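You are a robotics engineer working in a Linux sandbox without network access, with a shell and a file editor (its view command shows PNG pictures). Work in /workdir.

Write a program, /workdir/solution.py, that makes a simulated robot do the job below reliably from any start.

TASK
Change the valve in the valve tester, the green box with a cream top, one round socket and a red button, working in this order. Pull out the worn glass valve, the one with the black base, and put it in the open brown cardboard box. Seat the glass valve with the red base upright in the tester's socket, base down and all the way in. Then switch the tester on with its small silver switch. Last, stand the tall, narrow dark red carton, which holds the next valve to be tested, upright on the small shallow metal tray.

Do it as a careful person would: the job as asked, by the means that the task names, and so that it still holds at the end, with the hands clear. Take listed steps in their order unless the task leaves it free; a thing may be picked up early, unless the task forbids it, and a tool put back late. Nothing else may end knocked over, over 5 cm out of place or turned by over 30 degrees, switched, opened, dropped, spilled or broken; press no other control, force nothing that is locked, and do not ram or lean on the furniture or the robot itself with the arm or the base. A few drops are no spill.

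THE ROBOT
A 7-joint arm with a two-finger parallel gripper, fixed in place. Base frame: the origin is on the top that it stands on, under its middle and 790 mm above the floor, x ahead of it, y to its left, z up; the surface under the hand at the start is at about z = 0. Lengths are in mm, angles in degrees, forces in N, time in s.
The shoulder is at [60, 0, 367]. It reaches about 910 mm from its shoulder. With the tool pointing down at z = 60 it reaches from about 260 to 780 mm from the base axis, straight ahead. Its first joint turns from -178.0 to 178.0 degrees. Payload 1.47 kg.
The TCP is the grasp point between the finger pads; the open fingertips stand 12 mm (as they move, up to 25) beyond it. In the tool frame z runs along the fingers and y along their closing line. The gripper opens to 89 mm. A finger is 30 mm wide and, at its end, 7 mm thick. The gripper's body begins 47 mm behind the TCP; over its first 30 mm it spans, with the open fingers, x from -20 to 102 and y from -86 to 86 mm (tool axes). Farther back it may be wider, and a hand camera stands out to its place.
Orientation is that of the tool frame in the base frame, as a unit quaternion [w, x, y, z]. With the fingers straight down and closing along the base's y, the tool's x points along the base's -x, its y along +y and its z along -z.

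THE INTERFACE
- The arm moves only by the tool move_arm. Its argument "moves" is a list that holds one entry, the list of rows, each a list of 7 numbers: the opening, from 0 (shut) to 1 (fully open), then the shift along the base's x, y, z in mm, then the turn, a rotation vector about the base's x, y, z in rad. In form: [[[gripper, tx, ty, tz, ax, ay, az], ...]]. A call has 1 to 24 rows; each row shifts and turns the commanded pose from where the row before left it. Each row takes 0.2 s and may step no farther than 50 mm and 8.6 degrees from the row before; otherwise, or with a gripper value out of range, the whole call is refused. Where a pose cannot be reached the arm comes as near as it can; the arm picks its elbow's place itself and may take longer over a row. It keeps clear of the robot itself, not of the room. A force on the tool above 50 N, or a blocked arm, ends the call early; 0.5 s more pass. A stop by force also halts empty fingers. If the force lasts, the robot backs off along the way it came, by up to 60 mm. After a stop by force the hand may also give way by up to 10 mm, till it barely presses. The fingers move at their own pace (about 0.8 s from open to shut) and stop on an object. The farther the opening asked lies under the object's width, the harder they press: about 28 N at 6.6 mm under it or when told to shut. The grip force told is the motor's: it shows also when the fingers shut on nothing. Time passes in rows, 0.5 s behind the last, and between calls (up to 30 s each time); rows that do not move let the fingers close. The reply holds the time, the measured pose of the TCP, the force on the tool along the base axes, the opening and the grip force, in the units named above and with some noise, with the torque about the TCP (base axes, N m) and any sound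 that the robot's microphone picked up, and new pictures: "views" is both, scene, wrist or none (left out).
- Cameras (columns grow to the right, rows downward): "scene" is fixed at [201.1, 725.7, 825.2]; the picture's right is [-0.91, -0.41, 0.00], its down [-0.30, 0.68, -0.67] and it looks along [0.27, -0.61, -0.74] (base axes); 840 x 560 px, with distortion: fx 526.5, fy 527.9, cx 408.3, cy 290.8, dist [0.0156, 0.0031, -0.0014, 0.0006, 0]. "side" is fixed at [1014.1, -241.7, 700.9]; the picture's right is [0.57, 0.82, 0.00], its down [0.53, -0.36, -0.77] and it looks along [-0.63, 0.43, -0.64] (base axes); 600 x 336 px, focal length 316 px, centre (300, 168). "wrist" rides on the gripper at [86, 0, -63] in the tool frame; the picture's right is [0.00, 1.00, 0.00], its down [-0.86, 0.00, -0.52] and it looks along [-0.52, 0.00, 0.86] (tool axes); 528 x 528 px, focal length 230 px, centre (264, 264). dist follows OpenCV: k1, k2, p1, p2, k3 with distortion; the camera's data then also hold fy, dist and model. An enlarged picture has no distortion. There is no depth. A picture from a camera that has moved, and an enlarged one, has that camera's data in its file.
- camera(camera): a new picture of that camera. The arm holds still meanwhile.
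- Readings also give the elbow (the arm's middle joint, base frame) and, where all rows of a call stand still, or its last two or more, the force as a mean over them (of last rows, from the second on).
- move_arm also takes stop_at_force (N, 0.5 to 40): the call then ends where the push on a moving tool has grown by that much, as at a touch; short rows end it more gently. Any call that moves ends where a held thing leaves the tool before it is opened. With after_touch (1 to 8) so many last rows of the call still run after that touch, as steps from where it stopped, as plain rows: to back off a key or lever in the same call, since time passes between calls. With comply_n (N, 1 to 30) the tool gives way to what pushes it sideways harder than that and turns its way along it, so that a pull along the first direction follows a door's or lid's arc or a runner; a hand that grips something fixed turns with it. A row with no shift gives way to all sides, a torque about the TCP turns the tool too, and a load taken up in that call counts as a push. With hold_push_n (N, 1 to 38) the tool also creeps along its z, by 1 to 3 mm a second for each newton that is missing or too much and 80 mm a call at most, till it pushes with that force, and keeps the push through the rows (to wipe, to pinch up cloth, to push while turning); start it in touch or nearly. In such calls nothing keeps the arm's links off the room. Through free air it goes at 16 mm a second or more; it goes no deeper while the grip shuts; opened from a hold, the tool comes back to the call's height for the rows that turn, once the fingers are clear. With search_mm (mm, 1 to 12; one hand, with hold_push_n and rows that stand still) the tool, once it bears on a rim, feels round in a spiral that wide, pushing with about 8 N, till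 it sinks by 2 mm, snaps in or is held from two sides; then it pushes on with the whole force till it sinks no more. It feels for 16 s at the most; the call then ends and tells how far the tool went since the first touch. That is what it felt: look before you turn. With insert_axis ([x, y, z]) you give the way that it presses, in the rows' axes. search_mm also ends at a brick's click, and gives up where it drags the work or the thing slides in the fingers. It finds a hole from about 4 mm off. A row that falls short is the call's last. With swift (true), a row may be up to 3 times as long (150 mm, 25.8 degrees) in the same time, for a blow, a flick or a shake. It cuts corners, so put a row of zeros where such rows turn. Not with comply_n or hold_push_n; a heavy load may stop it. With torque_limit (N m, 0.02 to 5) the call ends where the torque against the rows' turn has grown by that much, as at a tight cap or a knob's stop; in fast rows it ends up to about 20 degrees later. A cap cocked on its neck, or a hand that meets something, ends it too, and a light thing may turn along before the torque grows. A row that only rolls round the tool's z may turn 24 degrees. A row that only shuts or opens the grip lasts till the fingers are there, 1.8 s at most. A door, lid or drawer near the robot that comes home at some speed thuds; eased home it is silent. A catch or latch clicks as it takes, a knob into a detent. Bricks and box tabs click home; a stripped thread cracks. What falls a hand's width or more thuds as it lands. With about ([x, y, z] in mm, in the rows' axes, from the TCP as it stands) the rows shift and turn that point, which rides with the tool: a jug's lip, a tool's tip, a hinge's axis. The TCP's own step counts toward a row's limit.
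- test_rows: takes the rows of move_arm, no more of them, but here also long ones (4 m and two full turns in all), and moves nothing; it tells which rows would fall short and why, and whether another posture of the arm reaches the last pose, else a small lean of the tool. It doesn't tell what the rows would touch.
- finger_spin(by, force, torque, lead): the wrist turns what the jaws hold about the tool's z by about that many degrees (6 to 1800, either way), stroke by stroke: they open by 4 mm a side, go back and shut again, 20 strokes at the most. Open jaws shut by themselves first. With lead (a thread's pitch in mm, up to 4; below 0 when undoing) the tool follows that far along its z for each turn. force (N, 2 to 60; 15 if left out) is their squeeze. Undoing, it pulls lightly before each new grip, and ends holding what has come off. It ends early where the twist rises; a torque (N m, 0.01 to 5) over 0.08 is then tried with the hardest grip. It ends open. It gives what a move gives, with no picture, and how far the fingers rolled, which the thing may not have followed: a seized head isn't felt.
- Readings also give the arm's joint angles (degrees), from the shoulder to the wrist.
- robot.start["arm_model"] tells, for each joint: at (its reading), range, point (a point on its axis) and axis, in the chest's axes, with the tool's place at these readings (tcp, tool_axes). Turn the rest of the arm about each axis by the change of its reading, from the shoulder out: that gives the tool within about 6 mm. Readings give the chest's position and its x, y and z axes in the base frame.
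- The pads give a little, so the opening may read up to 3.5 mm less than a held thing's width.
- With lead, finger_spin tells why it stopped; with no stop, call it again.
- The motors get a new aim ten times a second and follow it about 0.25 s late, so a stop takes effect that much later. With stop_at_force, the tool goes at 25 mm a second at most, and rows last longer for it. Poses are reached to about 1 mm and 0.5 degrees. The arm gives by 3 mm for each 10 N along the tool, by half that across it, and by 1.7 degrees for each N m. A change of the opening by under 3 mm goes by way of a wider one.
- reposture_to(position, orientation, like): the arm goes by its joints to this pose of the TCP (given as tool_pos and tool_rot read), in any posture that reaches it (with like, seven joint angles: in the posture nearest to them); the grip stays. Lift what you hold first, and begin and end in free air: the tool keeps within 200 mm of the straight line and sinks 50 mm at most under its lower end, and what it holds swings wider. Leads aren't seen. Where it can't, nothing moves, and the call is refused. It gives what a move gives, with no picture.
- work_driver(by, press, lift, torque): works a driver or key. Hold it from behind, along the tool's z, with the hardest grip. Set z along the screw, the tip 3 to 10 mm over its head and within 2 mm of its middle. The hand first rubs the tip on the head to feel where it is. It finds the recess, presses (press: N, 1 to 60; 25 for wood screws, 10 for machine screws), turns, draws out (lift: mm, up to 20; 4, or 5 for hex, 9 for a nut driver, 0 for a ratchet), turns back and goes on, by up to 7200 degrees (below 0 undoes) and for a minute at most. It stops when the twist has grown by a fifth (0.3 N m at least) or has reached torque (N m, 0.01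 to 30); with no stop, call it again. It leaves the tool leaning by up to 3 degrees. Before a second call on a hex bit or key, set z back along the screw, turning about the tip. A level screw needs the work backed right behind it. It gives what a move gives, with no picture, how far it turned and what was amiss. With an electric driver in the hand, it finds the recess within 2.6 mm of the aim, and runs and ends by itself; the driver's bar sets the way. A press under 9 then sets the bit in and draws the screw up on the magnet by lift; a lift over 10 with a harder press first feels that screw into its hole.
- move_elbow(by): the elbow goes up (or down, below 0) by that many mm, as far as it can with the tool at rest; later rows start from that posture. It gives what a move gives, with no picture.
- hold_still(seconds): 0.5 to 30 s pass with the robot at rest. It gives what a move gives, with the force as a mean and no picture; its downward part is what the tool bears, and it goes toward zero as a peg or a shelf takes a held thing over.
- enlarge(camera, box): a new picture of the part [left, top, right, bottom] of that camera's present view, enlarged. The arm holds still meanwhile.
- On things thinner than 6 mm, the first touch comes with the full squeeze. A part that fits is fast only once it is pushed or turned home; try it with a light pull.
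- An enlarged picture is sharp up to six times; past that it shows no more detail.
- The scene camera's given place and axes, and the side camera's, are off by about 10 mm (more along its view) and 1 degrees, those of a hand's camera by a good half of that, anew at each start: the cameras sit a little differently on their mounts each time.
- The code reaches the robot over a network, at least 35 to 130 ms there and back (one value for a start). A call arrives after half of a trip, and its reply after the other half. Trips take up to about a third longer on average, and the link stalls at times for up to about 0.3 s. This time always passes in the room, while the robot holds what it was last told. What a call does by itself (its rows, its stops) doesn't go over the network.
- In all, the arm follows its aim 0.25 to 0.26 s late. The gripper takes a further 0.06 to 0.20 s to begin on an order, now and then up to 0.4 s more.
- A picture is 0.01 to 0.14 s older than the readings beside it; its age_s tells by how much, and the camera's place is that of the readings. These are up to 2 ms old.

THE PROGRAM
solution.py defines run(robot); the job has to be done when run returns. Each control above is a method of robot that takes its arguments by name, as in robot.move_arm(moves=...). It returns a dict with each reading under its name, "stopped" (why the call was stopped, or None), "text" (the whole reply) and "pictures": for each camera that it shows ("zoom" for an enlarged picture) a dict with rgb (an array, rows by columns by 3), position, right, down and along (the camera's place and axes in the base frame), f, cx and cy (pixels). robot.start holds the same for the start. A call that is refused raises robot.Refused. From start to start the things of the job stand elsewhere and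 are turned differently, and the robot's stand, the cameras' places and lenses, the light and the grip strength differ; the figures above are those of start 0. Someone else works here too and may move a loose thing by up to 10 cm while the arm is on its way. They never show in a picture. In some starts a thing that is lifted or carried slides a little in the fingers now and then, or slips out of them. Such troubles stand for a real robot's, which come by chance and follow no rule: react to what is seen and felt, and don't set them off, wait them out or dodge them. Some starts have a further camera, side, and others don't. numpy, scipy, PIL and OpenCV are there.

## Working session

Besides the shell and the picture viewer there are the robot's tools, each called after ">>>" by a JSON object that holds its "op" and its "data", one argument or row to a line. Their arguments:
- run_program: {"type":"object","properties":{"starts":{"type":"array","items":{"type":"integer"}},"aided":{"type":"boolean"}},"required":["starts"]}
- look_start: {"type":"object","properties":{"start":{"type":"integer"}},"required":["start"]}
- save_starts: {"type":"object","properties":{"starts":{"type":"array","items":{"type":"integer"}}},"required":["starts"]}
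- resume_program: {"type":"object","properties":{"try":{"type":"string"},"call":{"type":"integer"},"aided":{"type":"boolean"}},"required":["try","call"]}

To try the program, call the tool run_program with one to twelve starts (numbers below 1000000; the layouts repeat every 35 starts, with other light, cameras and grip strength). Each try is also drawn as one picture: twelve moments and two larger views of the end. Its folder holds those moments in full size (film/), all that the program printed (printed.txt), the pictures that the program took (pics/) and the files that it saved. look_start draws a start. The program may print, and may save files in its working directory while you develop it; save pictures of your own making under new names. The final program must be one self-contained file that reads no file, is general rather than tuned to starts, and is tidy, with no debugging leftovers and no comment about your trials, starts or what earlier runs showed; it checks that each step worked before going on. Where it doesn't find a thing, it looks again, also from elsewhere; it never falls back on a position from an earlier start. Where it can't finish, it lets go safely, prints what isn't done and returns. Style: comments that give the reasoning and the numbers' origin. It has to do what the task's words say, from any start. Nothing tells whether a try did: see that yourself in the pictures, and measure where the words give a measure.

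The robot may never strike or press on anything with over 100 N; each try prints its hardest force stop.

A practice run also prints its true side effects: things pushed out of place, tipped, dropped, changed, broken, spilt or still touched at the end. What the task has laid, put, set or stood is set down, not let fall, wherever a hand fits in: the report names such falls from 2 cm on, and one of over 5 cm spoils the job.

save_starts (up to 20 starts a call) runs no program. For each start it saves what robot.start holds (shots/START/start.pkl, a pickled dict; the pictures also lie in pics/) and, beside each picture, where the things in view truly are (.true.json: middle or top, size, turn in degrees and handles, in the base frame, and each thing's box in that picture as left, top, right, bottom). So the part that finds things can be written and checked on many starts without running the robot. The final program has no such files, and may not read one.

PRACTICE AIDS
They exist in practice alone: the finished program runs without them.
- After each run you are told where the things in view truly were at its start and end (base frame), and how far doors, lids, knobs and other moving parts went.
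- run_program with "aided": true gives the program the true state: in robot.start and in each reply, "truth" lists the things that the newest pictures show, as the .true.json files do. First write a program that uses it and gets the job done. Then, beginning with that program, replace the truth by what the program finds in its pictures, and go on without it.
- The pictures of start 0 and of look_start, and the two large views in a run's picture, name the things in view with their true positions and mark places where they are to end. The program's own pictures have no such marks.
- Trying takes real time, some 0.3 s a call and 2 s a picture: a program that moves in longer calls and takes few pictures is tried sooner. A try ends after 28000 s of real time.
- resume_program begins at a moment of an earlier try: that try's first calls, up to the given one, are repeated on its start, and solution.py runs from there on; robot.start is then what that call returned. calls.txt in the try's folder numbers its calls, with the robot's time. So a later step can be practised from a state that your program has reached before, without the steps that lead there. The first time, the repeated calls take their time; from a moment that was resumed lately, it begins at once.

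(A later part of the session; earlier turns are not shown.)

```bash
cd /workdir; ls; ls src dev runs; wc -l src/*.py dev/*.py; cat src/a_motion.py
```

```text
dev
pics
runs
shots
solution.py
src
start0
tmp
dev:
__pycache__
aided.py
base.py
boxreach.py
camv.py
chk_link.py
cube.py
hand.py
lamp.py
logs.py
mont.py
planchk.py
planchk3.py
pv.py
showlog.py
summ.py
t_all.py
t_box0.py
t_box1.py
t_box2.py
t_col.py
t_conf.py
t_find.py
t_hand.py
t_mvs.py
t_panel0.py
t_panel1.py
t_red0.py
t_red1.py
t_worn0.py

runs:
002_start0
003_start0
004_start0
005_start0
006_start13
006_start3
007_start1
007_start11
007_start4
007_start5
007_start7
007_start9

src:
a_motion.py
b_vision.py
c_things.py
  225 src/a_motion.py
  162 src/b_vision.py
  378 src/c_things.py
  161 dev/aided.py
   83 dev/base.py
    9 dev/boxreach.py
    8 dev/camv.py
   13 dev/chk_link.py
   16 dev/cube.py
   36 dev/hand.py
   22 dev/lamp.py
   17 dev/logs.py
   15 dev/mont.py
   18 dev/planchk.py
   18 dev/planchk3.py
   41 dev/pv.py
    8 dev/showlog.py
   13 dev/summ.py
   16 dev/t_all.py
   14 dev/t_box0.py
   15 dev/t_box1.py
    7 dev/t_box2.py
   21 dev/t_col.py
   15 dev/t_conf.py
   11 dev/t_find.py
   13 dev/t_hand.py
   20 dev/t_mvs.py
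   13 dev/t_panel0.py
   12 dev/t_panel1.py
   10 dev/t_red0.py
   11 dev/t_red1.py
   12 dev/t_worn0.py
 1433 total
import cv2
import numpy as np
from scipy import ndimage
from scipy.optimize import least_squares, minimize
from scipy.spatial.transform import Rotation

UP = np.array([0.0, 0.0, 1.0])
FULL_OPENING = 89.0
CELL = 5.0
GROUND = np.stack(np.meshgrid(np.arange(100, 1001, CELL), np.arange(-400, 901, CELL), [0.0], indexing="ij"), -1)[:, :, 0]


class Trouble(Exception):
    """A step went wrong in a way that a fresh look and another try may mend."""


class Dropped(Trouble):
    """The held thing left the fingers."""


def unit(v):
    return v / np.maximum(np.linalg.norm(v, axis=-1, keepdims=True), 1e-9)


def wrap(degrees, period=360.0):
    return (degrees + period / 2) % period - period / 2


def compass(degrees):
    return np.array([np.cos(np.radians(degrees)), np.sin(np.radians(degrees)), 0.0])


def turn_z(degrees):
    return np.column_stack([compass(degrees), compass(degrees + 90), UP])


def tool_axes(poses):
    yaw, pitch = np.radians(poses[..., 3]), np.radians(poses[..., 4])
    cy, sy, cp, sp = np.cos(yaw), np.sin(yaw), np.cos(pitch), np.sin(pitch)
    return np.stack([np.stack([cy * cp, sy, cy * sp], -1),
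                     np.stack([sy * cp, -cy, sy * sp], -1),
                     np.stack([sp, 0 * sp, -cp], -1)], -2)


def raised(pose, by):
    return pose + np.array([0, 0, by, 0, 0])


def between(corners, step, turn):
    """Poses along a chain of poses, at most `step` mm and `turn` degrees apart."""
    out = []
    for a, b in zip(corners, corners[1:]):
        d = b - a
        count = int(np.ceil(max(np.linalg.norm(d[:3]) / step, np.hypot(*d[3:]) / turn, 1e-9)))
        out += [a + d * (i + 1) / count for i in range(count)]
    return np.array(out)


def fingertip(opening):
    return 25.0 - 13.0 * (opening / FULL_OPENING) ** 3


def hand_spheres(opening):
    half, tip = opening / 2, fingertip(opening)
    spheres = [(92, 0, -74, 24), (68, 0, -105, 16)]
    spheres += [(-42, y, z, 16) for y in (-7, 7) for z in (-91, -109)]
    spheres += [(0, 0, z, 46) for z in (-165, -205, -250)]
    for y in (-30, 0, 30):
        spheres += [(0, y, -68, 23), (0, y, -98, 31), (0, 0.6 * y, -128, 38)]
    for side in (-1, 1):
        spheres += [(x, side * (half + 4), tip - back, 4.5) for x in (-11, 0, 11) for back in (4, 18)]
        for x in (-7, 7):
            spheres += [(x, side * (half + 12), tip - 34, 10), (x, side * (half + 20), tip - 52, 14)]
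        spheres.append((0, side * (0.75 * half + 36), -62, 18))
    return np.array(spheres, float)


class Linkage:
    def __init__(self, start):
        model = start["arm_model"]
        point, axis = np.array(model["point"]), np.array(model["axis"])
        self.shoulder = np.array(start["chest position"]) + point[1]
        self.upper = np.linalg.norm(point[3] - point[1])
        self.fore = np.linalg.norm(point[5] - point[3])
        self.kink = np.arccos(abs(unit(point[5] - point[3]) @ axis[4]))
        to_tcp = np.array(model["tcp"]) - point[5]
        self.hand = abs(to_tcp @ axis[6])
        self.offset = np.sqrt(to_tcp @ to_tcp - self.hand ** 2)

    def heading(self, place):
        return np.degrees(np.arctan2(place[1] - self.shoulder[1], place[0] - self.shoulder[0]))

    def solve(self, poses):
        axes = tool_axes(poses)
        x, z = axes[..., 0], axes[..., 2]
        knuckle = poses[:, :3] - self.hand * z
        forearm = unit((knuckle - self.shoulder) * [1, 1, 0])
        ahead = unit(forearm - z * np.sum(forearm * z, 1, keepdims=True))
        for _ in range(8):
            across = forearm - z * np.sum(forearm * z, 1, keepdims=True)
            across = unit(across * np.sign(np.sum(across * ahead, 1, keepdims=True)) + 0.05 * ahead)
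            wrist = knuckle - self.offset * across
            span = wrist - self.shoulder
            out, reach = unit(span * [1, 1, 0]), np.linalg.norm(span, axis=1)
            cosine = (reach ** 2 + self.fore ** 2 - self.upper ** 2) / (2 * reach * self.fore)
            slope = np.arcsin(span[:, 2] / reach) - np.arccos(np.clip(cosine, -1, 1)) - self.kink
            forearm = out * np.cos(slope)[:, None] + UP * np.sin(slope)[:, None]
        hinge = np.cross(across, z)
        twist = np.degrees(np.arccos(np.clip(np.sum(hinge * np.cross(UP, out), 1), -1, 1)))
        bend = np.degrees(np.arctan2(np.sum(forearm * across, 1), np.sum(forearm * z, 1)))
        roll = np.degrees(np.arccos(np.clip(np.sum(across * x, 1), -1, 1)))
        easy = (reach < self.upper + self.fore - 6) & (reach > 200) & (bend > -15) & (twist < 50) & (roll < 155)
        links = [wrist + side * 42 * hinge - back * forearm for side in (-1, 1) for back in (0, 70, 140, 210)]
        return easy, np.stack(links, 1), (reach, bend, twist, roll)


class Room:
    def __init__(self, linkage):
        self.linkage = linkage
        self.things = {}
        self.set_fixtures(np.zeros(GROUND.shape[:2]))

    def set_fixtures(self, heights):
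        self.heights = heights
        self.field = ndimage.distance_transform_edt(heights[..., None] < np.arange(0, 340, CELL)) * CELL

    def gap(self, points, ignore=()):
        cells = np.moveaxis((points - GROUND[0, 0]) / CELL, -1, 0)
        gap = np.minimum(points[..., 2], 3 + ndimage.map_coordinates(self.field, cells, order=1, mode="nearest"))
        for kind, thing in self.things.items():
            for centre, axes, size in thing.blocks() if kind not in ignore else ():
                out = np.abs((points - centre) @ axes) - np.asarray(size) / 2
                gap = np.minimum(gap, np.linalg.norm(np.maximum(out, 0), axis=-1) + np.minimum(out.max(-1), 0))
        return gap

    def clearance(self, poses, spheres, ignore=()):
        easy, links, _ = self.linkage.solve(poses)
        result = np.full(len(poses), -1000.0)
        if easy.any():
            poses, links = poses[easy], links[easy]
            centres = poses[:, None, :3] + np.einsum("nij,sj->nsi", tool_axes(poses), spheres[:, :3])
            result[easy] = np.minimum((self.gap(centres, ignore) - spheres[:, 3]).min(1),
                                      self.gap(links, ignore).min(1) - 50)
        return result

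    def route(self, a, b, spheres):
        side = np.append(np.cross(unit((b - a)[:3] * [1, 1, 0]), UP), [0, 0])
        routes = [[a, b]]
        for height in (150, 175, 200, 240, 290, 340):
            a_up, b_up = raised(a, max(0, height - a[2])), raised(b, max(0, height - b[2]))
            routes += [[a, a_up, b_up, b], [a, a_up, np.append(a_up[:3], b[3:]), b_up, b],
                       [a, a_up, np.append(b_up[:3], a[3:]), b_up, b]]
            for share in (0.25, 0.5, 0.75):
                for aside in (0, -70, 70, -140, 140, -220, 220):
                    via = a + share * (b - a) + aside * side
                    via[2] = height
                    routes += [[a, via, b], [a, a_up, via, b_up, b]]
        routes.sort(key=lambda r: np.linalg.norm(np.diff(r, axis=0)[:, :3], axis=1).sum() + 5 * len(r))
        wanted = min(25.0, self.clearance(np.array([a, b]), spheres).min() - 2)
        best, best_gap = None, 6.0
        for route in routes:
            gap = self.clearance(between(route, 20, 8), spheres).min()
            if gap > best_gap:
                best, best_gap = route, gap
                if gap >= wanted:
                    break
        if best is None:
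            raise Trouble("no clear way for the arm")
        return best


class Arm:
    def __init__(self, robot):
        self.robot = robot
        self.opening = FULL_OPENING
        self.load = None
        self.read(robot.start)
        self.adopt_reading()

    def read(self, reply):
        self.reply = reply
        w, x, y, z = reply["tool_rot"]
        self.place = np.array(reply["tool_pos"], float)
        self.axes = Rotation.from_quat([x, y, z, w]).as_matrix()
        self.width = reply["width"]

    def adopt_reading(self, near_yaw=0.0):
        x, y, z = self.axes.T
        yaw = near_yaw + wrap(np.degrees(np.arctan2(y[0], -y[1])) - near_yaw)
        self.pose = np.append(self.place, [yaw, np.degrees(np.arctan2(x[2], -z[2]))])
        self.aim_axes = self.axes

    def send(self, rows, **options):
        rows = [[self.opening / FULL_OPENING] + [float(v) for v in row] for row in rows]
        self.read(self.robot.move_arm(moves=[rows], **options))
        return self.reply

    def follow(self, corners, step=40.0, **options):
        poses = between([self.pose] + list(corners), step, 7.5)
        for first in range(0, len(poses), 24):
            rows = []
            for pose in poses[first:first + 24]:
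                axes = tool_axes(pose)
                rows.append([*(pose - self.pose)[:3], *Rotation.from_matrix(axes @ self.aim_axes.T).as_rotvec()])
                self.pose, self.aim_axes = pose, axes
            stopped = self.send(rows, **options)["stopped"]
            if stopped:
                self.adopt_reading(self.pose[3])
                return stopped
        return None

    def rest(self, **options):
        return self.send([[0] * 6] * 2, **options)

    def trim(self):
        for _ in range(3):
            error = self.pose[:3] - self.place
            twist = Rotation.from_matrix(self.aim_axes @ self.axes.T).as_rotvec()
            if np.linalg.norm(error[:2]) < 0.6 and abs(error[2]) < 1.5:
                break
            self.send([[*error, *twist], [0] * 6])

    def grip(self, opening):
        self.opening = opening
        self.send([[0] * 6])
```

```bash
cd /workdir; cat src/b_vision.py
```

```text
# ---------------------------------------------------------------- pictures

class Mount:
    """Where the hand camera sits on the tool. The given place is off by a centimetre or so; `fix` corrects it."""

    def __init__(self, arm):
        given = arm.reply["pictures"]["wrist"]
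        self.given_place = arm.axes.T @ (np.array(given["position"]) - arm.place)
        self.given_axes = arm.axes.T @ np.column_stack([given[name] for name in ("right", "down", "along")])
        self.correct(np.zeros(6))
        self.bench_tint = np.zeros(2)

    def correct(self, fix):
        """fix: a shift in mm and a turn in degrees, both in the camera's own axes."""
        self.fix = np.array(fix)
        self.place = self.given_place + self.given_axes @ self.fix[:3]
        self.axes = self.given_axes @ Rotation.from_rotvec(np.radians(self.fix[3:])).as_matrix()


class View:
    """One picture of the hand camera, tied to the tool's pose as it was read."""

    def __init__(self, picture, arm, mount):
        self.rgb, self.focal = np.asarray(picture["rgb"]), picture["f"]
        self.centre = np.array([picture["cx"], picture["cy"]]) - 0.5
        self.tool_place, self.tool_axes, self.mount = arm.place, arm.axes, mount
        self.hidden = hand_outline(arm.width)
        self.maps = {}

    @property
    def place(self):
        return self.tool_place + self.tool_axes @ self.mount.place

    @property
    def axes(self):
        return self.tool_axes @ self.mount.axes

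    def project(self, points):
        local = (points - self.place) @ self.axes
        return self.centre + self.focal * local[..., :2] / np.maximum(local[..., 2:], 1.0)

    def rays(self, pixels):
        local = (pixels - self.centre) / self.focal
        return local @ self.axes[:, :2].T + self.axes[:, 2]

    def map(self, feature):
        """A per-pixel feature of the picture, NaN where the robot's own hand hides the scene."""
        if feature not in self.maps:
            values = feature(self).astype(np.float32)
            values[self.hand_mask()] = np.nan
            self.maps[feature] = values
        return self.maps[feature]

    def hand_mask(self):
        mask = np.zeros(self.rgb.shape[:2], np.uint8)
        for corners in self.hidden:
            pixels = self.project(self.tool_place + corners @ self.tool_axes.T)
            cv2.fillConvexPoly(mask, cv2.convexHull(np.clip(pixels, -9999, 9999).astype(np.int32)), 1)
        return mask > 0

    def sample(self, feature, points):
        return sample(self.map(feature), self.project(points))


def sample(image, pixels):
    flat = pixels.reshape(-1, 2).astype(np.float32)
    padded = np.concatenate([flat, np.zeros((-len(flat) % 1024 or 1024, 2), np.float32)]).reshape(-1, 1024, 2)
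    values = cv2.remap(image, padded, None, cv2.INTER_LINEAR, borderValue=(np.nan,) * 4)
    return values.reshape((-1,) + image.shape[2:])[:len(flat)].reshape(pixels.shape[:-1] + image.shape[2:])


def cuboid(low, high):
    return np.array([(x, y, z) for x in (low[0], high[0]) for y in (low[1], high[1]) for z in (low[2], high[2])], float)


def hand_outline(opening):
    """Convex solids (tool axes) that cover the parts of the hand which its own camera sees."""
    half, tip = opening / 2, fingertip(opening)
    solids = [cuboid((-24, -70, -75), (26, 70, -43))]
    for side in (-1, 1):
        pad = cuboid((-17, side * (half + 1.5), tip + 2), (17, side * (half + 10), tip - 42))
        link = np.concatenate([cuboid((-19, side * (half + 2), tip - 24), (19, side * (half + 22), tip - 45)),
                               cuboid((-19, side * 12, -45), (19, side * (0.75 * half + 56), -50))])
        solids += [pad, link]
    return solids


def ramp(values, low, high):
    return np.clip((values - low) / (high - low), 0, 1)


def brightness(view):
    """Logarithmic, so that an edge is as strong in the arm's shadow as in the light."""
    return np.log(view.rgb.mean(2) + 8.0)


def rectangle(centre, size, z, spacing=6.0, trim=3.0):
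    """Points round a level rectangle, anticlockwise from above, with the direction of the edge at each."""
    points, along = [], []
    for quarter in range(4):
        ahead, length, reach = compass(90 * quarter + 90), size[1 - quarter % 2], size[quarter % 2] / 2
        for s in np.linspace(trim - length / 2, length / 2 - trim, max(2, int(length / spacing))):
            points.append(np.array([*centre, z]) + reach * compass(90 * quarter) + s * ahead)
            along.append(ahead)
    return np.array(points), np.array(along)


def placed(points, spot):
    """Points of a thing's own frame, for the thing standing at spot = (x, y, yaw)."""
    return points @ turn_z(spot[2]).T + [spot[0], spot[1], 0.0]


def edge_pixels(view, points, along):
    """Pixels of edge points and the picture's normals there, which point to the right of `along` (outward)."""
    pixels = view.project(points)
    ahead = unit(view.project(points + along) - pixels)
    return pixels, np.column_stack([-ahead[:, 1], ahead[:, 0]])


def find_edges(image, pixels, normals, reach, least, grain):
    """Along each normal, the nearby place where the image falls most steeply: (offset in pixels, found)."""
    count = int(2 * reach / grain) + 3
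    steps = np.arange(-count, count + 1) * grain / 2
    tangents = normals[:, None, ::-1] * [1, -1]
    line = pixels[:, None] + normals[:, None] * steps[:, None]
    profile = sum(sample(image, line + aside * grain * tangents) for aside in (-1, 0, 1)) / 3
    fall = np.nan_to_num(profile[:, :-4] - profile[:, 4:], nan=-1.0)
    steps = steps[2:-2]
    peak = np.argmax((fall * (1 - 0.3 * (steps / (reach + 1)) ** 2))[:, 1:-1], 1) + 1
    before, at, after = (fall[np.arange(len(fall)), peak + k] for k in (-1, 0, 1))
    fine = np.clip((after - before) / np.maximum(4 * at - 2 * before - 2 * after, 1e-6), -1, 1)
    return steps[peak] + fine * (steps[1] - steps[0]), (at > least) & (before > 0) & (after > 0)


def fit_edges(views, feature, outline, start, spread, reaches, least, slack):
    """Adjusts parameters till the edges that `outline(parameters, view)` draws lie on edges in the pictures.

    `spread` says how far each parameter may plausibly be from `start`; the search narrows through `reaches`
    (pixels). Returns the parameters and the share of the visible outline that lies within `slack` pixels of an
    edge. That share is taken for the worst direction, since a straight edge says nothing about a shift along it.
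    """
    start = best = np.array(start, float)
    for reach in reaches:
        targets, visible = [], []
        for view in views:
            pixels, normals = outline(best, view)
            offset, found = find_edges(view.map(feature), pixels, normals, reach, least, max(1.0, slack / 2))
            targets.append((found, normals[found], (pixels + normals * offset[:, None])[found]))
            visible.append(normals[np.isfinite(sample(view.map(feature), pixels))])

        def misfit(parameters):
            gaps = [np.sum((outline(parameters, view)[0][found] - goal) * normals, 1)
                    for view, (found, normals, goal) in zip(views, targets)]
            return np.concatenate(gaps + [(parameters - start) / spread])

        result = least_squares(misfit, best, loss="cauchy", f_scale=max(slack, reach / 2) / 2, x_scale=spread, max_nfev=12)
        best = result.x
    borne_out = np.concatenate([normals for _, normals, _ in targets])[np.abs(result.fun[:-len(start)]) < slack]
    ways = np.array([compass(angle)[:2] for angle in range(0, 180, 15)]).T
    return best, np.min(np.sum((borne_out @ ways) ** 2, 0) / (np.sum((np.concatenate(visible) @ ways) ** 2, 0) + 1))
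```

```bash
cd /workdir; cat src/c_things.py
```

```text
# ---------------------------------------------------------------- the lie of the bench

def tint(view):
    """Red and blue against green, as logarithms and with the bench as zero: the same in light and shadow."""
    logs = np.log(cv2.GaussianBlur(view.rgb.astype(np.float32), (0, 0), 0.6) + 6.0)
    return logs[..., ::2] - logs[..., 1:2] - view.mount.bench_tint


def texture(view):
    """What two pictures of the same spot share: colour, and brightness less the slow change that shadows bring."""
    light = cv2.GaussianBlur(brightness(view), (0, 0), 0.6)
    return np.dstack([light - cv2.GaussianBlur(light, (0, 0), 5), view.map(tint)])


def level_points(view, pixels, z):
    rays = view.rays(pixels)
    return view.place + rays * ((z - view.place[2]) / np.minimum(rays[..., 2], -1e-3))[..., None]


def stereo_points(view, others):
    """Plane-sweep stereo at half size: the edge points for which one height clearly matches the others best."""
    eye = view.place[2]
    heights = eye - 1 / np.linspace(1 / (eye + 20), 1 / max(eye - 250, 0.42 * eye), 64)
    corners = np.float32([[100, 100], [400, 100], [400, 400], [100, 400]])
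    own = view.map(texture)[:440:2, ::2]
    change = sum(np.abs(cv2.Sobel(own, -1, dx, 1 - dx)).sum(2) for dx in (0, 1))
    rows, columns = np.nonzero(np.nan_to_num(change) > 0.8)
    own = np.nan_to_num(own, nan=9.0)
    costs = np.zeros((len(others), len(heights), len(rows)), np.float32)
    for cost, other in zip(costs, others):
        image = np.nan_to_num(other.map(texture), nan=-9.0)
        for level, z in enumerate(heights):
            warp = cv2.getPerspectiveTransform(corners / 2, np.float32(other.project(level_points(view, corners, z))))
            seen = cv2.warpPerspective(image, warp, own.shape[1::-1], flags=cv2.INTER_LINEAR | cv2.WARP_INVERSE_MAP,
                                       borderValue=(-9.0,) * 3)
            gap = np.minimum(cv2.transform(cv2.absdiff(own, seen), np.ones((1, 3))), 0.5)
            cost[level] = cv2.blur(gap, (3, 3))[rows, columns]
    costs = np.sort(costs, 0)[:2].mean(0)
    best = costs.argmin(0)
    rival = np.where(np.abs(np.arange(len(heights))[:, None] - best) > 4, costs, 9).min(0)
    sure = (costs.min(0) < 0.75 * rival) & (best < len(heights) - 1)
    return level_points(view, 2.0 * np.column_stack([columns, rows])[sure], heights[best[sure]])


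def relief(views):
    """The height of whatever stands on each cell of GROUND, from points that three pictures agree on."""
    shape = GROUND.shape[:2] + (54,)
    votes, hit = np.zeros(shape, np.uint8), np.zeros(shape, bool)
    for view in views:
        others = sorted(views, key=lambda other: np.linalg.norm(other.place - view.place))[1:5]
        cells = np.rint((stereo_points(view, others) - GROUND[0, 0]) / CELL).astype(int)
        own = np.zeros(shape, bool)
        own[tuple(cells[((cells >= 0) & (cells < shape)).all(1)].T)] = True
        hit |= own
        votes += ndimage.maximum_filter(own, 3)
    heights = ((hit & (votes >= 3)) * np.arange(shape[2]) * CELL).max(2)
    # Plain faces give stereo nothing to match. Round tall things, where the hand could meet such a face, a place
    # counts as solid too if it looks unlike the bench from all sides.
    tall = ndimage.binary_opening(heights > 160, iterations=2)
    if tall.any():
        near = ndimage.distance_transform_edt(~tall) * CELL < 90
        levels = np.arange(CELL, heights[tall].max(), CELL)
        seen = np.array([view.sample(coloured, GROUND[near][:, None] + levels[:, None] * UP) for view in views])
        solid = (np.nansum(1 - seen, 0) < 1.0) & (np.isfinite(seen).sum(0) >= 4)
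        heights[near] = np.maximum(heights[near], np.cumprod(solid, 1).sum(1) * CELL)
    return heights


# ---------------------------------------------------------------- the things of the job

def redness(view):
    """1 on red paint. Wood, card and orange plastic lack blue against green and so drop out."""
    red, blue = view.map(tint).transpose(2, 0, 1)
    return ramp(red - 1.5 * np.abs(blue), 0.2, 0.45)


def balanced(view):
    """Red, green and blue, scaled so that the bench is grey, in units of 40 grey levels."""
    scale = 40 * np.exp([view.mount.bench_tint[0], 0, view.mount.bench_tint[1]])
    return (cv2.GaussianBlur(view.rgb.astype(np.float32), (0, 0), 0.7) / scale).transpose(2, 0, 1)


def blush(view):
    """Redness in plain grey levels, for edges: blur doesn't shift these, and dark parts bring in no noise."""
    red, green, blue = balanced(view)
    return red - green - 1.5 * np.maximum(green - blue, 0)


def ochre(view):
    """The same for brown card."""
    red, green, blue = balanced(view)
    return red - blue - np.abs(red + blue - 2 * green)


def cardboard(view):
    """1 on brown card, whose tint is about (0.25, -0.27), and up to (0.4, -0.45) deep inside the box."""
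    red, blue = view.map(tint).transpose(2, 0, 1)
    return ramp(red, 0.05, 0.2) * ramp(-blue, 0.08, 0.22) * ramp(np.abs(red + blue + 0.03), 0.26, 0.14)


def light(view):
    """1 on the palest tenth of the picture, as the cream panel is, and 0 on the bench or anything darker."""
    level = brightness(view)
    return ramp(level - np.median(level[:350]), 0.2, 0.7)


def coloured(view):
    return ramp(np.linalg.norm(view.map(tint), axis=2), 0.1, 0.2)


def patch(centre, size, z, spacing=4.0):
    xs, ys = (np.linspace(c - s / 2, c + s / 2, int(s / spacing) + 1) for c, s in zip(centre, size))
    return np.stack(np.meshgrid(xs, ys, [z]), -1).reshape(-1, 3)


def circle(radius, z, angles=range(0, 360, 15)):
    """Points of a level circle, with the anticlockwise direction at each."""
    return np.array([radius * compass(a) + z * UP for a in angles]), np.array([compass(a + 90) for a in angles])


class Plan:
    """The pictures laid onto level planes, to score a thing's look at every place of a stretch of bench at once."""

    CELL = 3.0

    def __init__(self, views, low, high):
        self.views, self.layers = views, {}
        self.grid = np.stack(np.meshgrid(*(np.arange(a, b, self.CELL) for a, b in zip(low, high)), indexing="ij"), -1)
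        self.yaw = 0.0

    def layer(self, feature, z):
        if (feature, z) not in self.layers:
            points = np.dstack([self.grid, np.full(self.grid.shape[:2], z)])
            values = np.array([view.sample(feature, points) for view in self.views])
            self.layers[feature, z] = np.float32(np.nansum(values, 0) / np.maximum(np.isfinite(values).sum(0), 1))
        return self.layers[feature, z]

    def mean(self, feature, points):
        """For a thing at each place and at self.yaw: the feature's mean over these points of its own frame."""
        cells = np.rint(placed(points, (0, 0, self.yaw))[:, :2] / self.CELL).astype(int)
        reach = np.abs(cells).max()
        kernel = np.zeros((2 * reach + 1,) * 2, np.float32)
        np.add.at(kernel, tuple((cells + reach).T), 1 / len(cells))
        return cv2.filter2D(self.layer(feature, points[0, 2]), -1, kernel, borderType=cv2.BORDER_CONSTANT)

    def best(self, score, yaws, count=8):
        """The likeliest few spots (x, y, yaw), at least 30 mm apart, with their scores."""
        scores = []
        for self.yaw in yaws:
            scores.append(score(self.mean))
        turn, top = np.argmax(scores, 0), np.max(scores, 0)
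        for _ in range(count):
            cell = np.unravel_index(top.argmax(), top.shape)
            yield np.array([*self.grid[cell], yaws[turn[cell]]]), top[cell]
            top[np.linalg.norm(self.grid - self.grid[cell], axis=2) < 30] = 0


class Thing:
    """Something of known shape. `foot` is the middle of its underside and `axes` its own frame, z up."""

    feature, least, slack, yaws, tops = None, 0.15, 0.8, [0], (0, 300)

    def __init__(self, foot, axes):
        self.foot, self.axes = np.array(foot, float), np.array(axes, float)

    @property
    def yaw(self):
        return np.degrees(np.arctan2(self.axes[1, 0], self.axes[0, 0]))

    @property
    def tilt(self):
        return np.degrees(np.arccos(np.clip(self.axes[2, 2], -1, 1)))

    def at(self, points):
        return self.foot + np.asarray(points, float) @ self.axes.T

    def corners(self, margin=0.0):
        x, y, z = self.size
        return cuboid((-x / 2 - margin, -y / 2 - margin, -margin), (x / 2 + margin, y / 2 + margin, z + margin))

    def blocks(self):
        return [(self.at([0, 0, self.size[2] / 2]), self.axes, self.size)]

    def covers(self, points, margin):
        """Which of these points lie under or over the thing, or within the margin of that."""
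        outline = cv2.convexHull(np.float32(self.at(self.corners(margin))[:, :2]))[:, 0]
        sides = np.roll(outline, -1, 0) - outline
        away = points[..., None, :2] - outline
        return (sides[:, 0] * away[..., 1] - sides[:, 1] * away[..., 0] >= 0).all(-1)

    @classmethod
    def find(cls, views, heights, low, high):
        """The best of the likely spots whose outline the pictures bear out and whose height is right, or None."""
        best, best_mark = None, 0.0
        for spot, score in Plan(views, low, high).best(cls.score, cls.yaws):
            if score < 0.2:
                break
            thing, share = cls([*spot[:2], 0], turn_z(spot[2])).fitted(views)
            top = np.percentile(np.append(heights[thing.covers(GROUND, 0)], 0), 85)
            if cls.tops[0] <= top <= cls.tops[1] and share > 0.3 and score * share > best_mark:
                best, best_mark = thing, score * share
        return best

    def silhouette(self, view, corners, spacing):
        ring = corners[cv2.convexHull(np.float32(view.project(self.at(corners))), clockwise=True, returnPoints=False)[:, 0]]
        points, along = [], []
        for a, b in zip(ring, np.roll(ring, -1, 0)):
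            shares = np.linspace(0.08, 0.92, max(2, int(np.linalg.norm(b - a) / spacing)))
            points += [a + share * (b - a) for share in shares]
            along += [unit(b - a)] * len(shares)
        return np.array(points), np.array(along)

    def fitted(self, views, spread=(8, 8, 0.01, 0.01, 0.01, 8), frame=np.eye(3), reach=7.0):
        """A copy moved onto the edges in these pictures, and the share of its outline that was borne out.

        `spread` is the play (mm, degrees) along and about the axes of `frame`; `reach` is in mm.
        """
        def moved(change):
            turn = Rotation.from_rotvec(frame @ np.radians(change[3:])).as_matrix()
            return type(self)(self.foot + frame @ change[:3], turn @ self.axes)

        edges = {view: self.edges(view) for view in views}

        def outline(change, view):
            thing, (points, along) = moved(change), edges[view]
            return edge_pixels(view, thing.at(points), along @ thing.axes.T)

        per_mm = max(view.focal / np.linalg.norm(self.at([0, 0, self.size[2] / 2]) - view.place) for view in views)
        slack = max(1.5, self.slack * per_mm)
        reaches = np.maximum(reach * per_mm * np.array([1, 0.6, 0.3, 0.15]), 1.5 * slack)
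        change, share = fit_edges(views, type(self).feature, outline, np.zeros(6), np.array(spread), reaches,
                                  self.least, slack)
        return moved(change), share


class Tester(Thing):
    """Its frame: the middle of the panel, x to the right and y to the back for someone reading the panel."""

    name, size, feature, yaws = "valve tester", (200, 170, 60), brightness, range(0, 360, 6)
    SOCKET, SWITCH = np.array([30, 25, 64.0]), np.array([-70, -40, 60.0])
    DISPLAY = patch((45, -45), (60, 14), 60, 2)

    @staticmethod
    def score(mean):
        panel = np.concatenate([patch((-45, 30), (85, 85), 60, 8), patch((0, -68), (170, 10), 60, 8),
                                patch((78, 25), (20, 90), 60, 8)])
        return (mean(light, panel) * (1 - mean(light, rectangle((0, 0), (206, 176), 60)[0]))
                * (1 - mean(light, Tester.DISPLAY)) * mean(redness, patch((-20, -50), (12, 8), 65)))

    def edges(self, view):
        (panel, around), (display, along) = rectangle((0, 0), (190, 160), 60), rectangle((45, -45), (74, 24), 60)
        return np.concatenate([panel, display]), np.concatenate([around, -along])

    def blocks(self):
        """Its case, its socket, and the work lamp over it (shade and arm), which the hand camera cannot see."""
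        parts = [((0, 0, 30), self.size), ((30, 25, 69), (42, 42, 18)),
                 ((0, -44, 560), (130, 130, 100)), ((-150, 25, 580), (300, 200, 50))]
        return [(self.at(centre), self.axes, size) for centre, size in parts]

    def calibrated(self, views):
        """Fits the panel's place and the camera's seat on the hand together, and corrects the mount.

        The panel is a flat pattern of known size, so pictures from several sides tell the two apart. The last
        parameter is how far blur makes pale parts spread, in pixels.
        """
        mount, (points, along) = views[0].mount, self.edges(None)

        def outline(parameters, view):
            if not np.array_equal(mount.fix, parameters[3:9]):
                mount.correct(parameters[3:9])
            pixels, normals = edge_pixels(view, placed(points, parameters), along @ turn_z(parameters[2]).T)
            return pixels + parameters[9] * normals, normals

        best, share = fit_edges(views, brightness, outline, [*self.foot[:2], self.yaw, *mount.fix, 0.6],
                                np.array([20, 20, 5, 6, 6, 12, 0.7, 0.7, 0.7, 0.5]), (12, 8, 4, 2, 2), 0.15, 1.5)
        mount.correct(best[3:9])
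        for view in views:
            view.maps.clear()
        return Tester([*best[:2], 0], turn_z(best[2])), share


class Box(Thing):
    name, size, feature, yaws = "cardboard box", (248, 208, 100), ochre, range(0, 180, 5)
    least, slack, FLOOR = 0.08, 3.0, 6.0

    @staticmethod
    def score(mean):
        return (mean(cardboard, patch((0, 0), (190, 150), 100, 10)) * mean(cardboard, rectangle((0, 0), (204, 164), 100)[0]) ** 2
                * (1 - mean(cardboard, rectangle((0, 0), (230, 190), 100)[0])))

    def edges(self, view):
        rim = cuboid((-108, -88, 100), (108, 88, 100))[::2]
        points, along = self.silhouette(view, np.concatenate([rim, cuboid((-124, -104, 25), (124, 104, 25))[::2]]), 8)
        return points[points[:, 2] > 99], along[points[:, 2] > 99]

    def blocks(self):
        """Four thin walls, and round their lower part the flaps that hang outside."""
        walls = []
        for side in (-1, 1):
            walls += [((side * 104, 0, 50), (8, 176, 100)), ((0, side * 84, 50), (216, 8, 100)),
                      ((side * 114, 0, 32), (20, 176, 64)), ((0, side * 94, 32), (216, 20, 64))]
        return [(self.at(centre), self.axes, size) for centre, size in walls]


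class Tray(Thing):
    name, size, feature, yaws = "metal tray", (94, 70, 14), brightness, range(0, 180, 5)
    least, slack, tops, FLOOR = 0.1, 1.6, (0, 35), 2.0

    @staticmethod
    def score(mean):
        """Its rim shines: on each of the four sides it is brighter than the bench just outside."""
        sides = [mean(brightness, patch(np.multiply(middle, 1.0), size, 14, 3))
                 - mean(brightness, patch(middle + 6 * unit(np.array(middle, float)), size, 14, 3))
                 for middle, size in (((44, 0), (0, 60)), ((-44, 0), (0, 60)), ((0, 32), (84, 0)), ((0, -32), (84, 0)))]
        return np.prod(ramp(np.array(sides), 0, 0.6), 0) ** 0.25 * (1 - mean(coloured, patch((0, 0), (70, 46), 2))) ** 2

    def edges(self, view):
        return rectangle((0, 0), self.size[:2], 14, 3)


class Carton(Thing):
    name, size, feature, yaws = "dark red carton", (38, 38, 95), blush, range(0, 90, 8)
    least, slack, tops = 0.08, 1.2, (75, 120)

    @staticmethod
    def score(mean):
        return (mean(redness, patch((0, 0), (30, 30), 95)) * mean(redness, patch((0, 0), (26, 26), 55))
                * mean(redness, patch((0, 0), (26, 26), 10)) * (1 - mean(redness, rectangle((0, 0), (48, 48), 95, 4)[0])))

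    def edges(self, view):
        return self.silhouette(view, self.corners(), 2.5)


class RedValve(Thing):
    name, size, feature = "valve with the red base", (31, 31, 81), blush
    least, tops = 0.08, (40, 100)

    @staticmethod
    def score(mean):
        return (mean(redness, circle(12, 10)[0]) * (1 - mean(redness, circle(23, 10)[0])) ** 2
                * (1 - mean(redness, patch((0, 0), (12, 12), 55))))

    def edges(self, view):
        """The base's near lower edge, the near foot of the glass, and the base's far upper edge behind the glass."""
        x, y, _ = (view.place - self.foot) @ self.axes
        near = np.degrees(np.arctan2(y, x))
        lower, foot = circle(15.5, 0, near + np.arange(-75, 76, 5)), circle(14.1, 21, near + np.arange(-70, 71, 5))
        far = circle(15.5, 20, near + np.r_[70:150:5, 215:295:5])
        return np.concatenate([lower[0], foot[0], far[0]]), np.concatenate([lower[1], -foot[1], far[1]])


def darkness(view):
    return -brightness(view)


class WornValve(Thing):
    """Black and glass have no colour to go by; it is known as the valve-high thing that stands on the panel."""

    name, size, feature = "valve with the black base", (31, 31, 81), darkness
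    least, slack = 0.1, 1.0

    @classmethod
    def find_on(cls, tester, heights):
        high = tester.covers(GROUND, 10) & (heights > 110) & (heights < 165)
        labels, count = ndimage.label(ndimage.binary_closing(high))
        if count == 0:
            return None
        blob = labels == 1 + np.argmax(np.bincount(labels.ravel())[1:])
        middle, socket = GROUND[blob].mean(0), tester.at(Tester.SOCKET)
        if blob.sum() < 5:
            return None
        return cls(socket if np.linalg.norm((middle - socket)[:2]) < 14 else middle + 60 * UP, np.eye(3))

    def edges(self, view):
        rings = [(15.5, 0), (15.5, 20), (14.3, 66), (12.5, 73.5), (8, 79), (0.1, 81)]
        return self.silhouette(view, np.concatenate([circle(radius, z)[0] for radius, z in rings]), 2.5)
```

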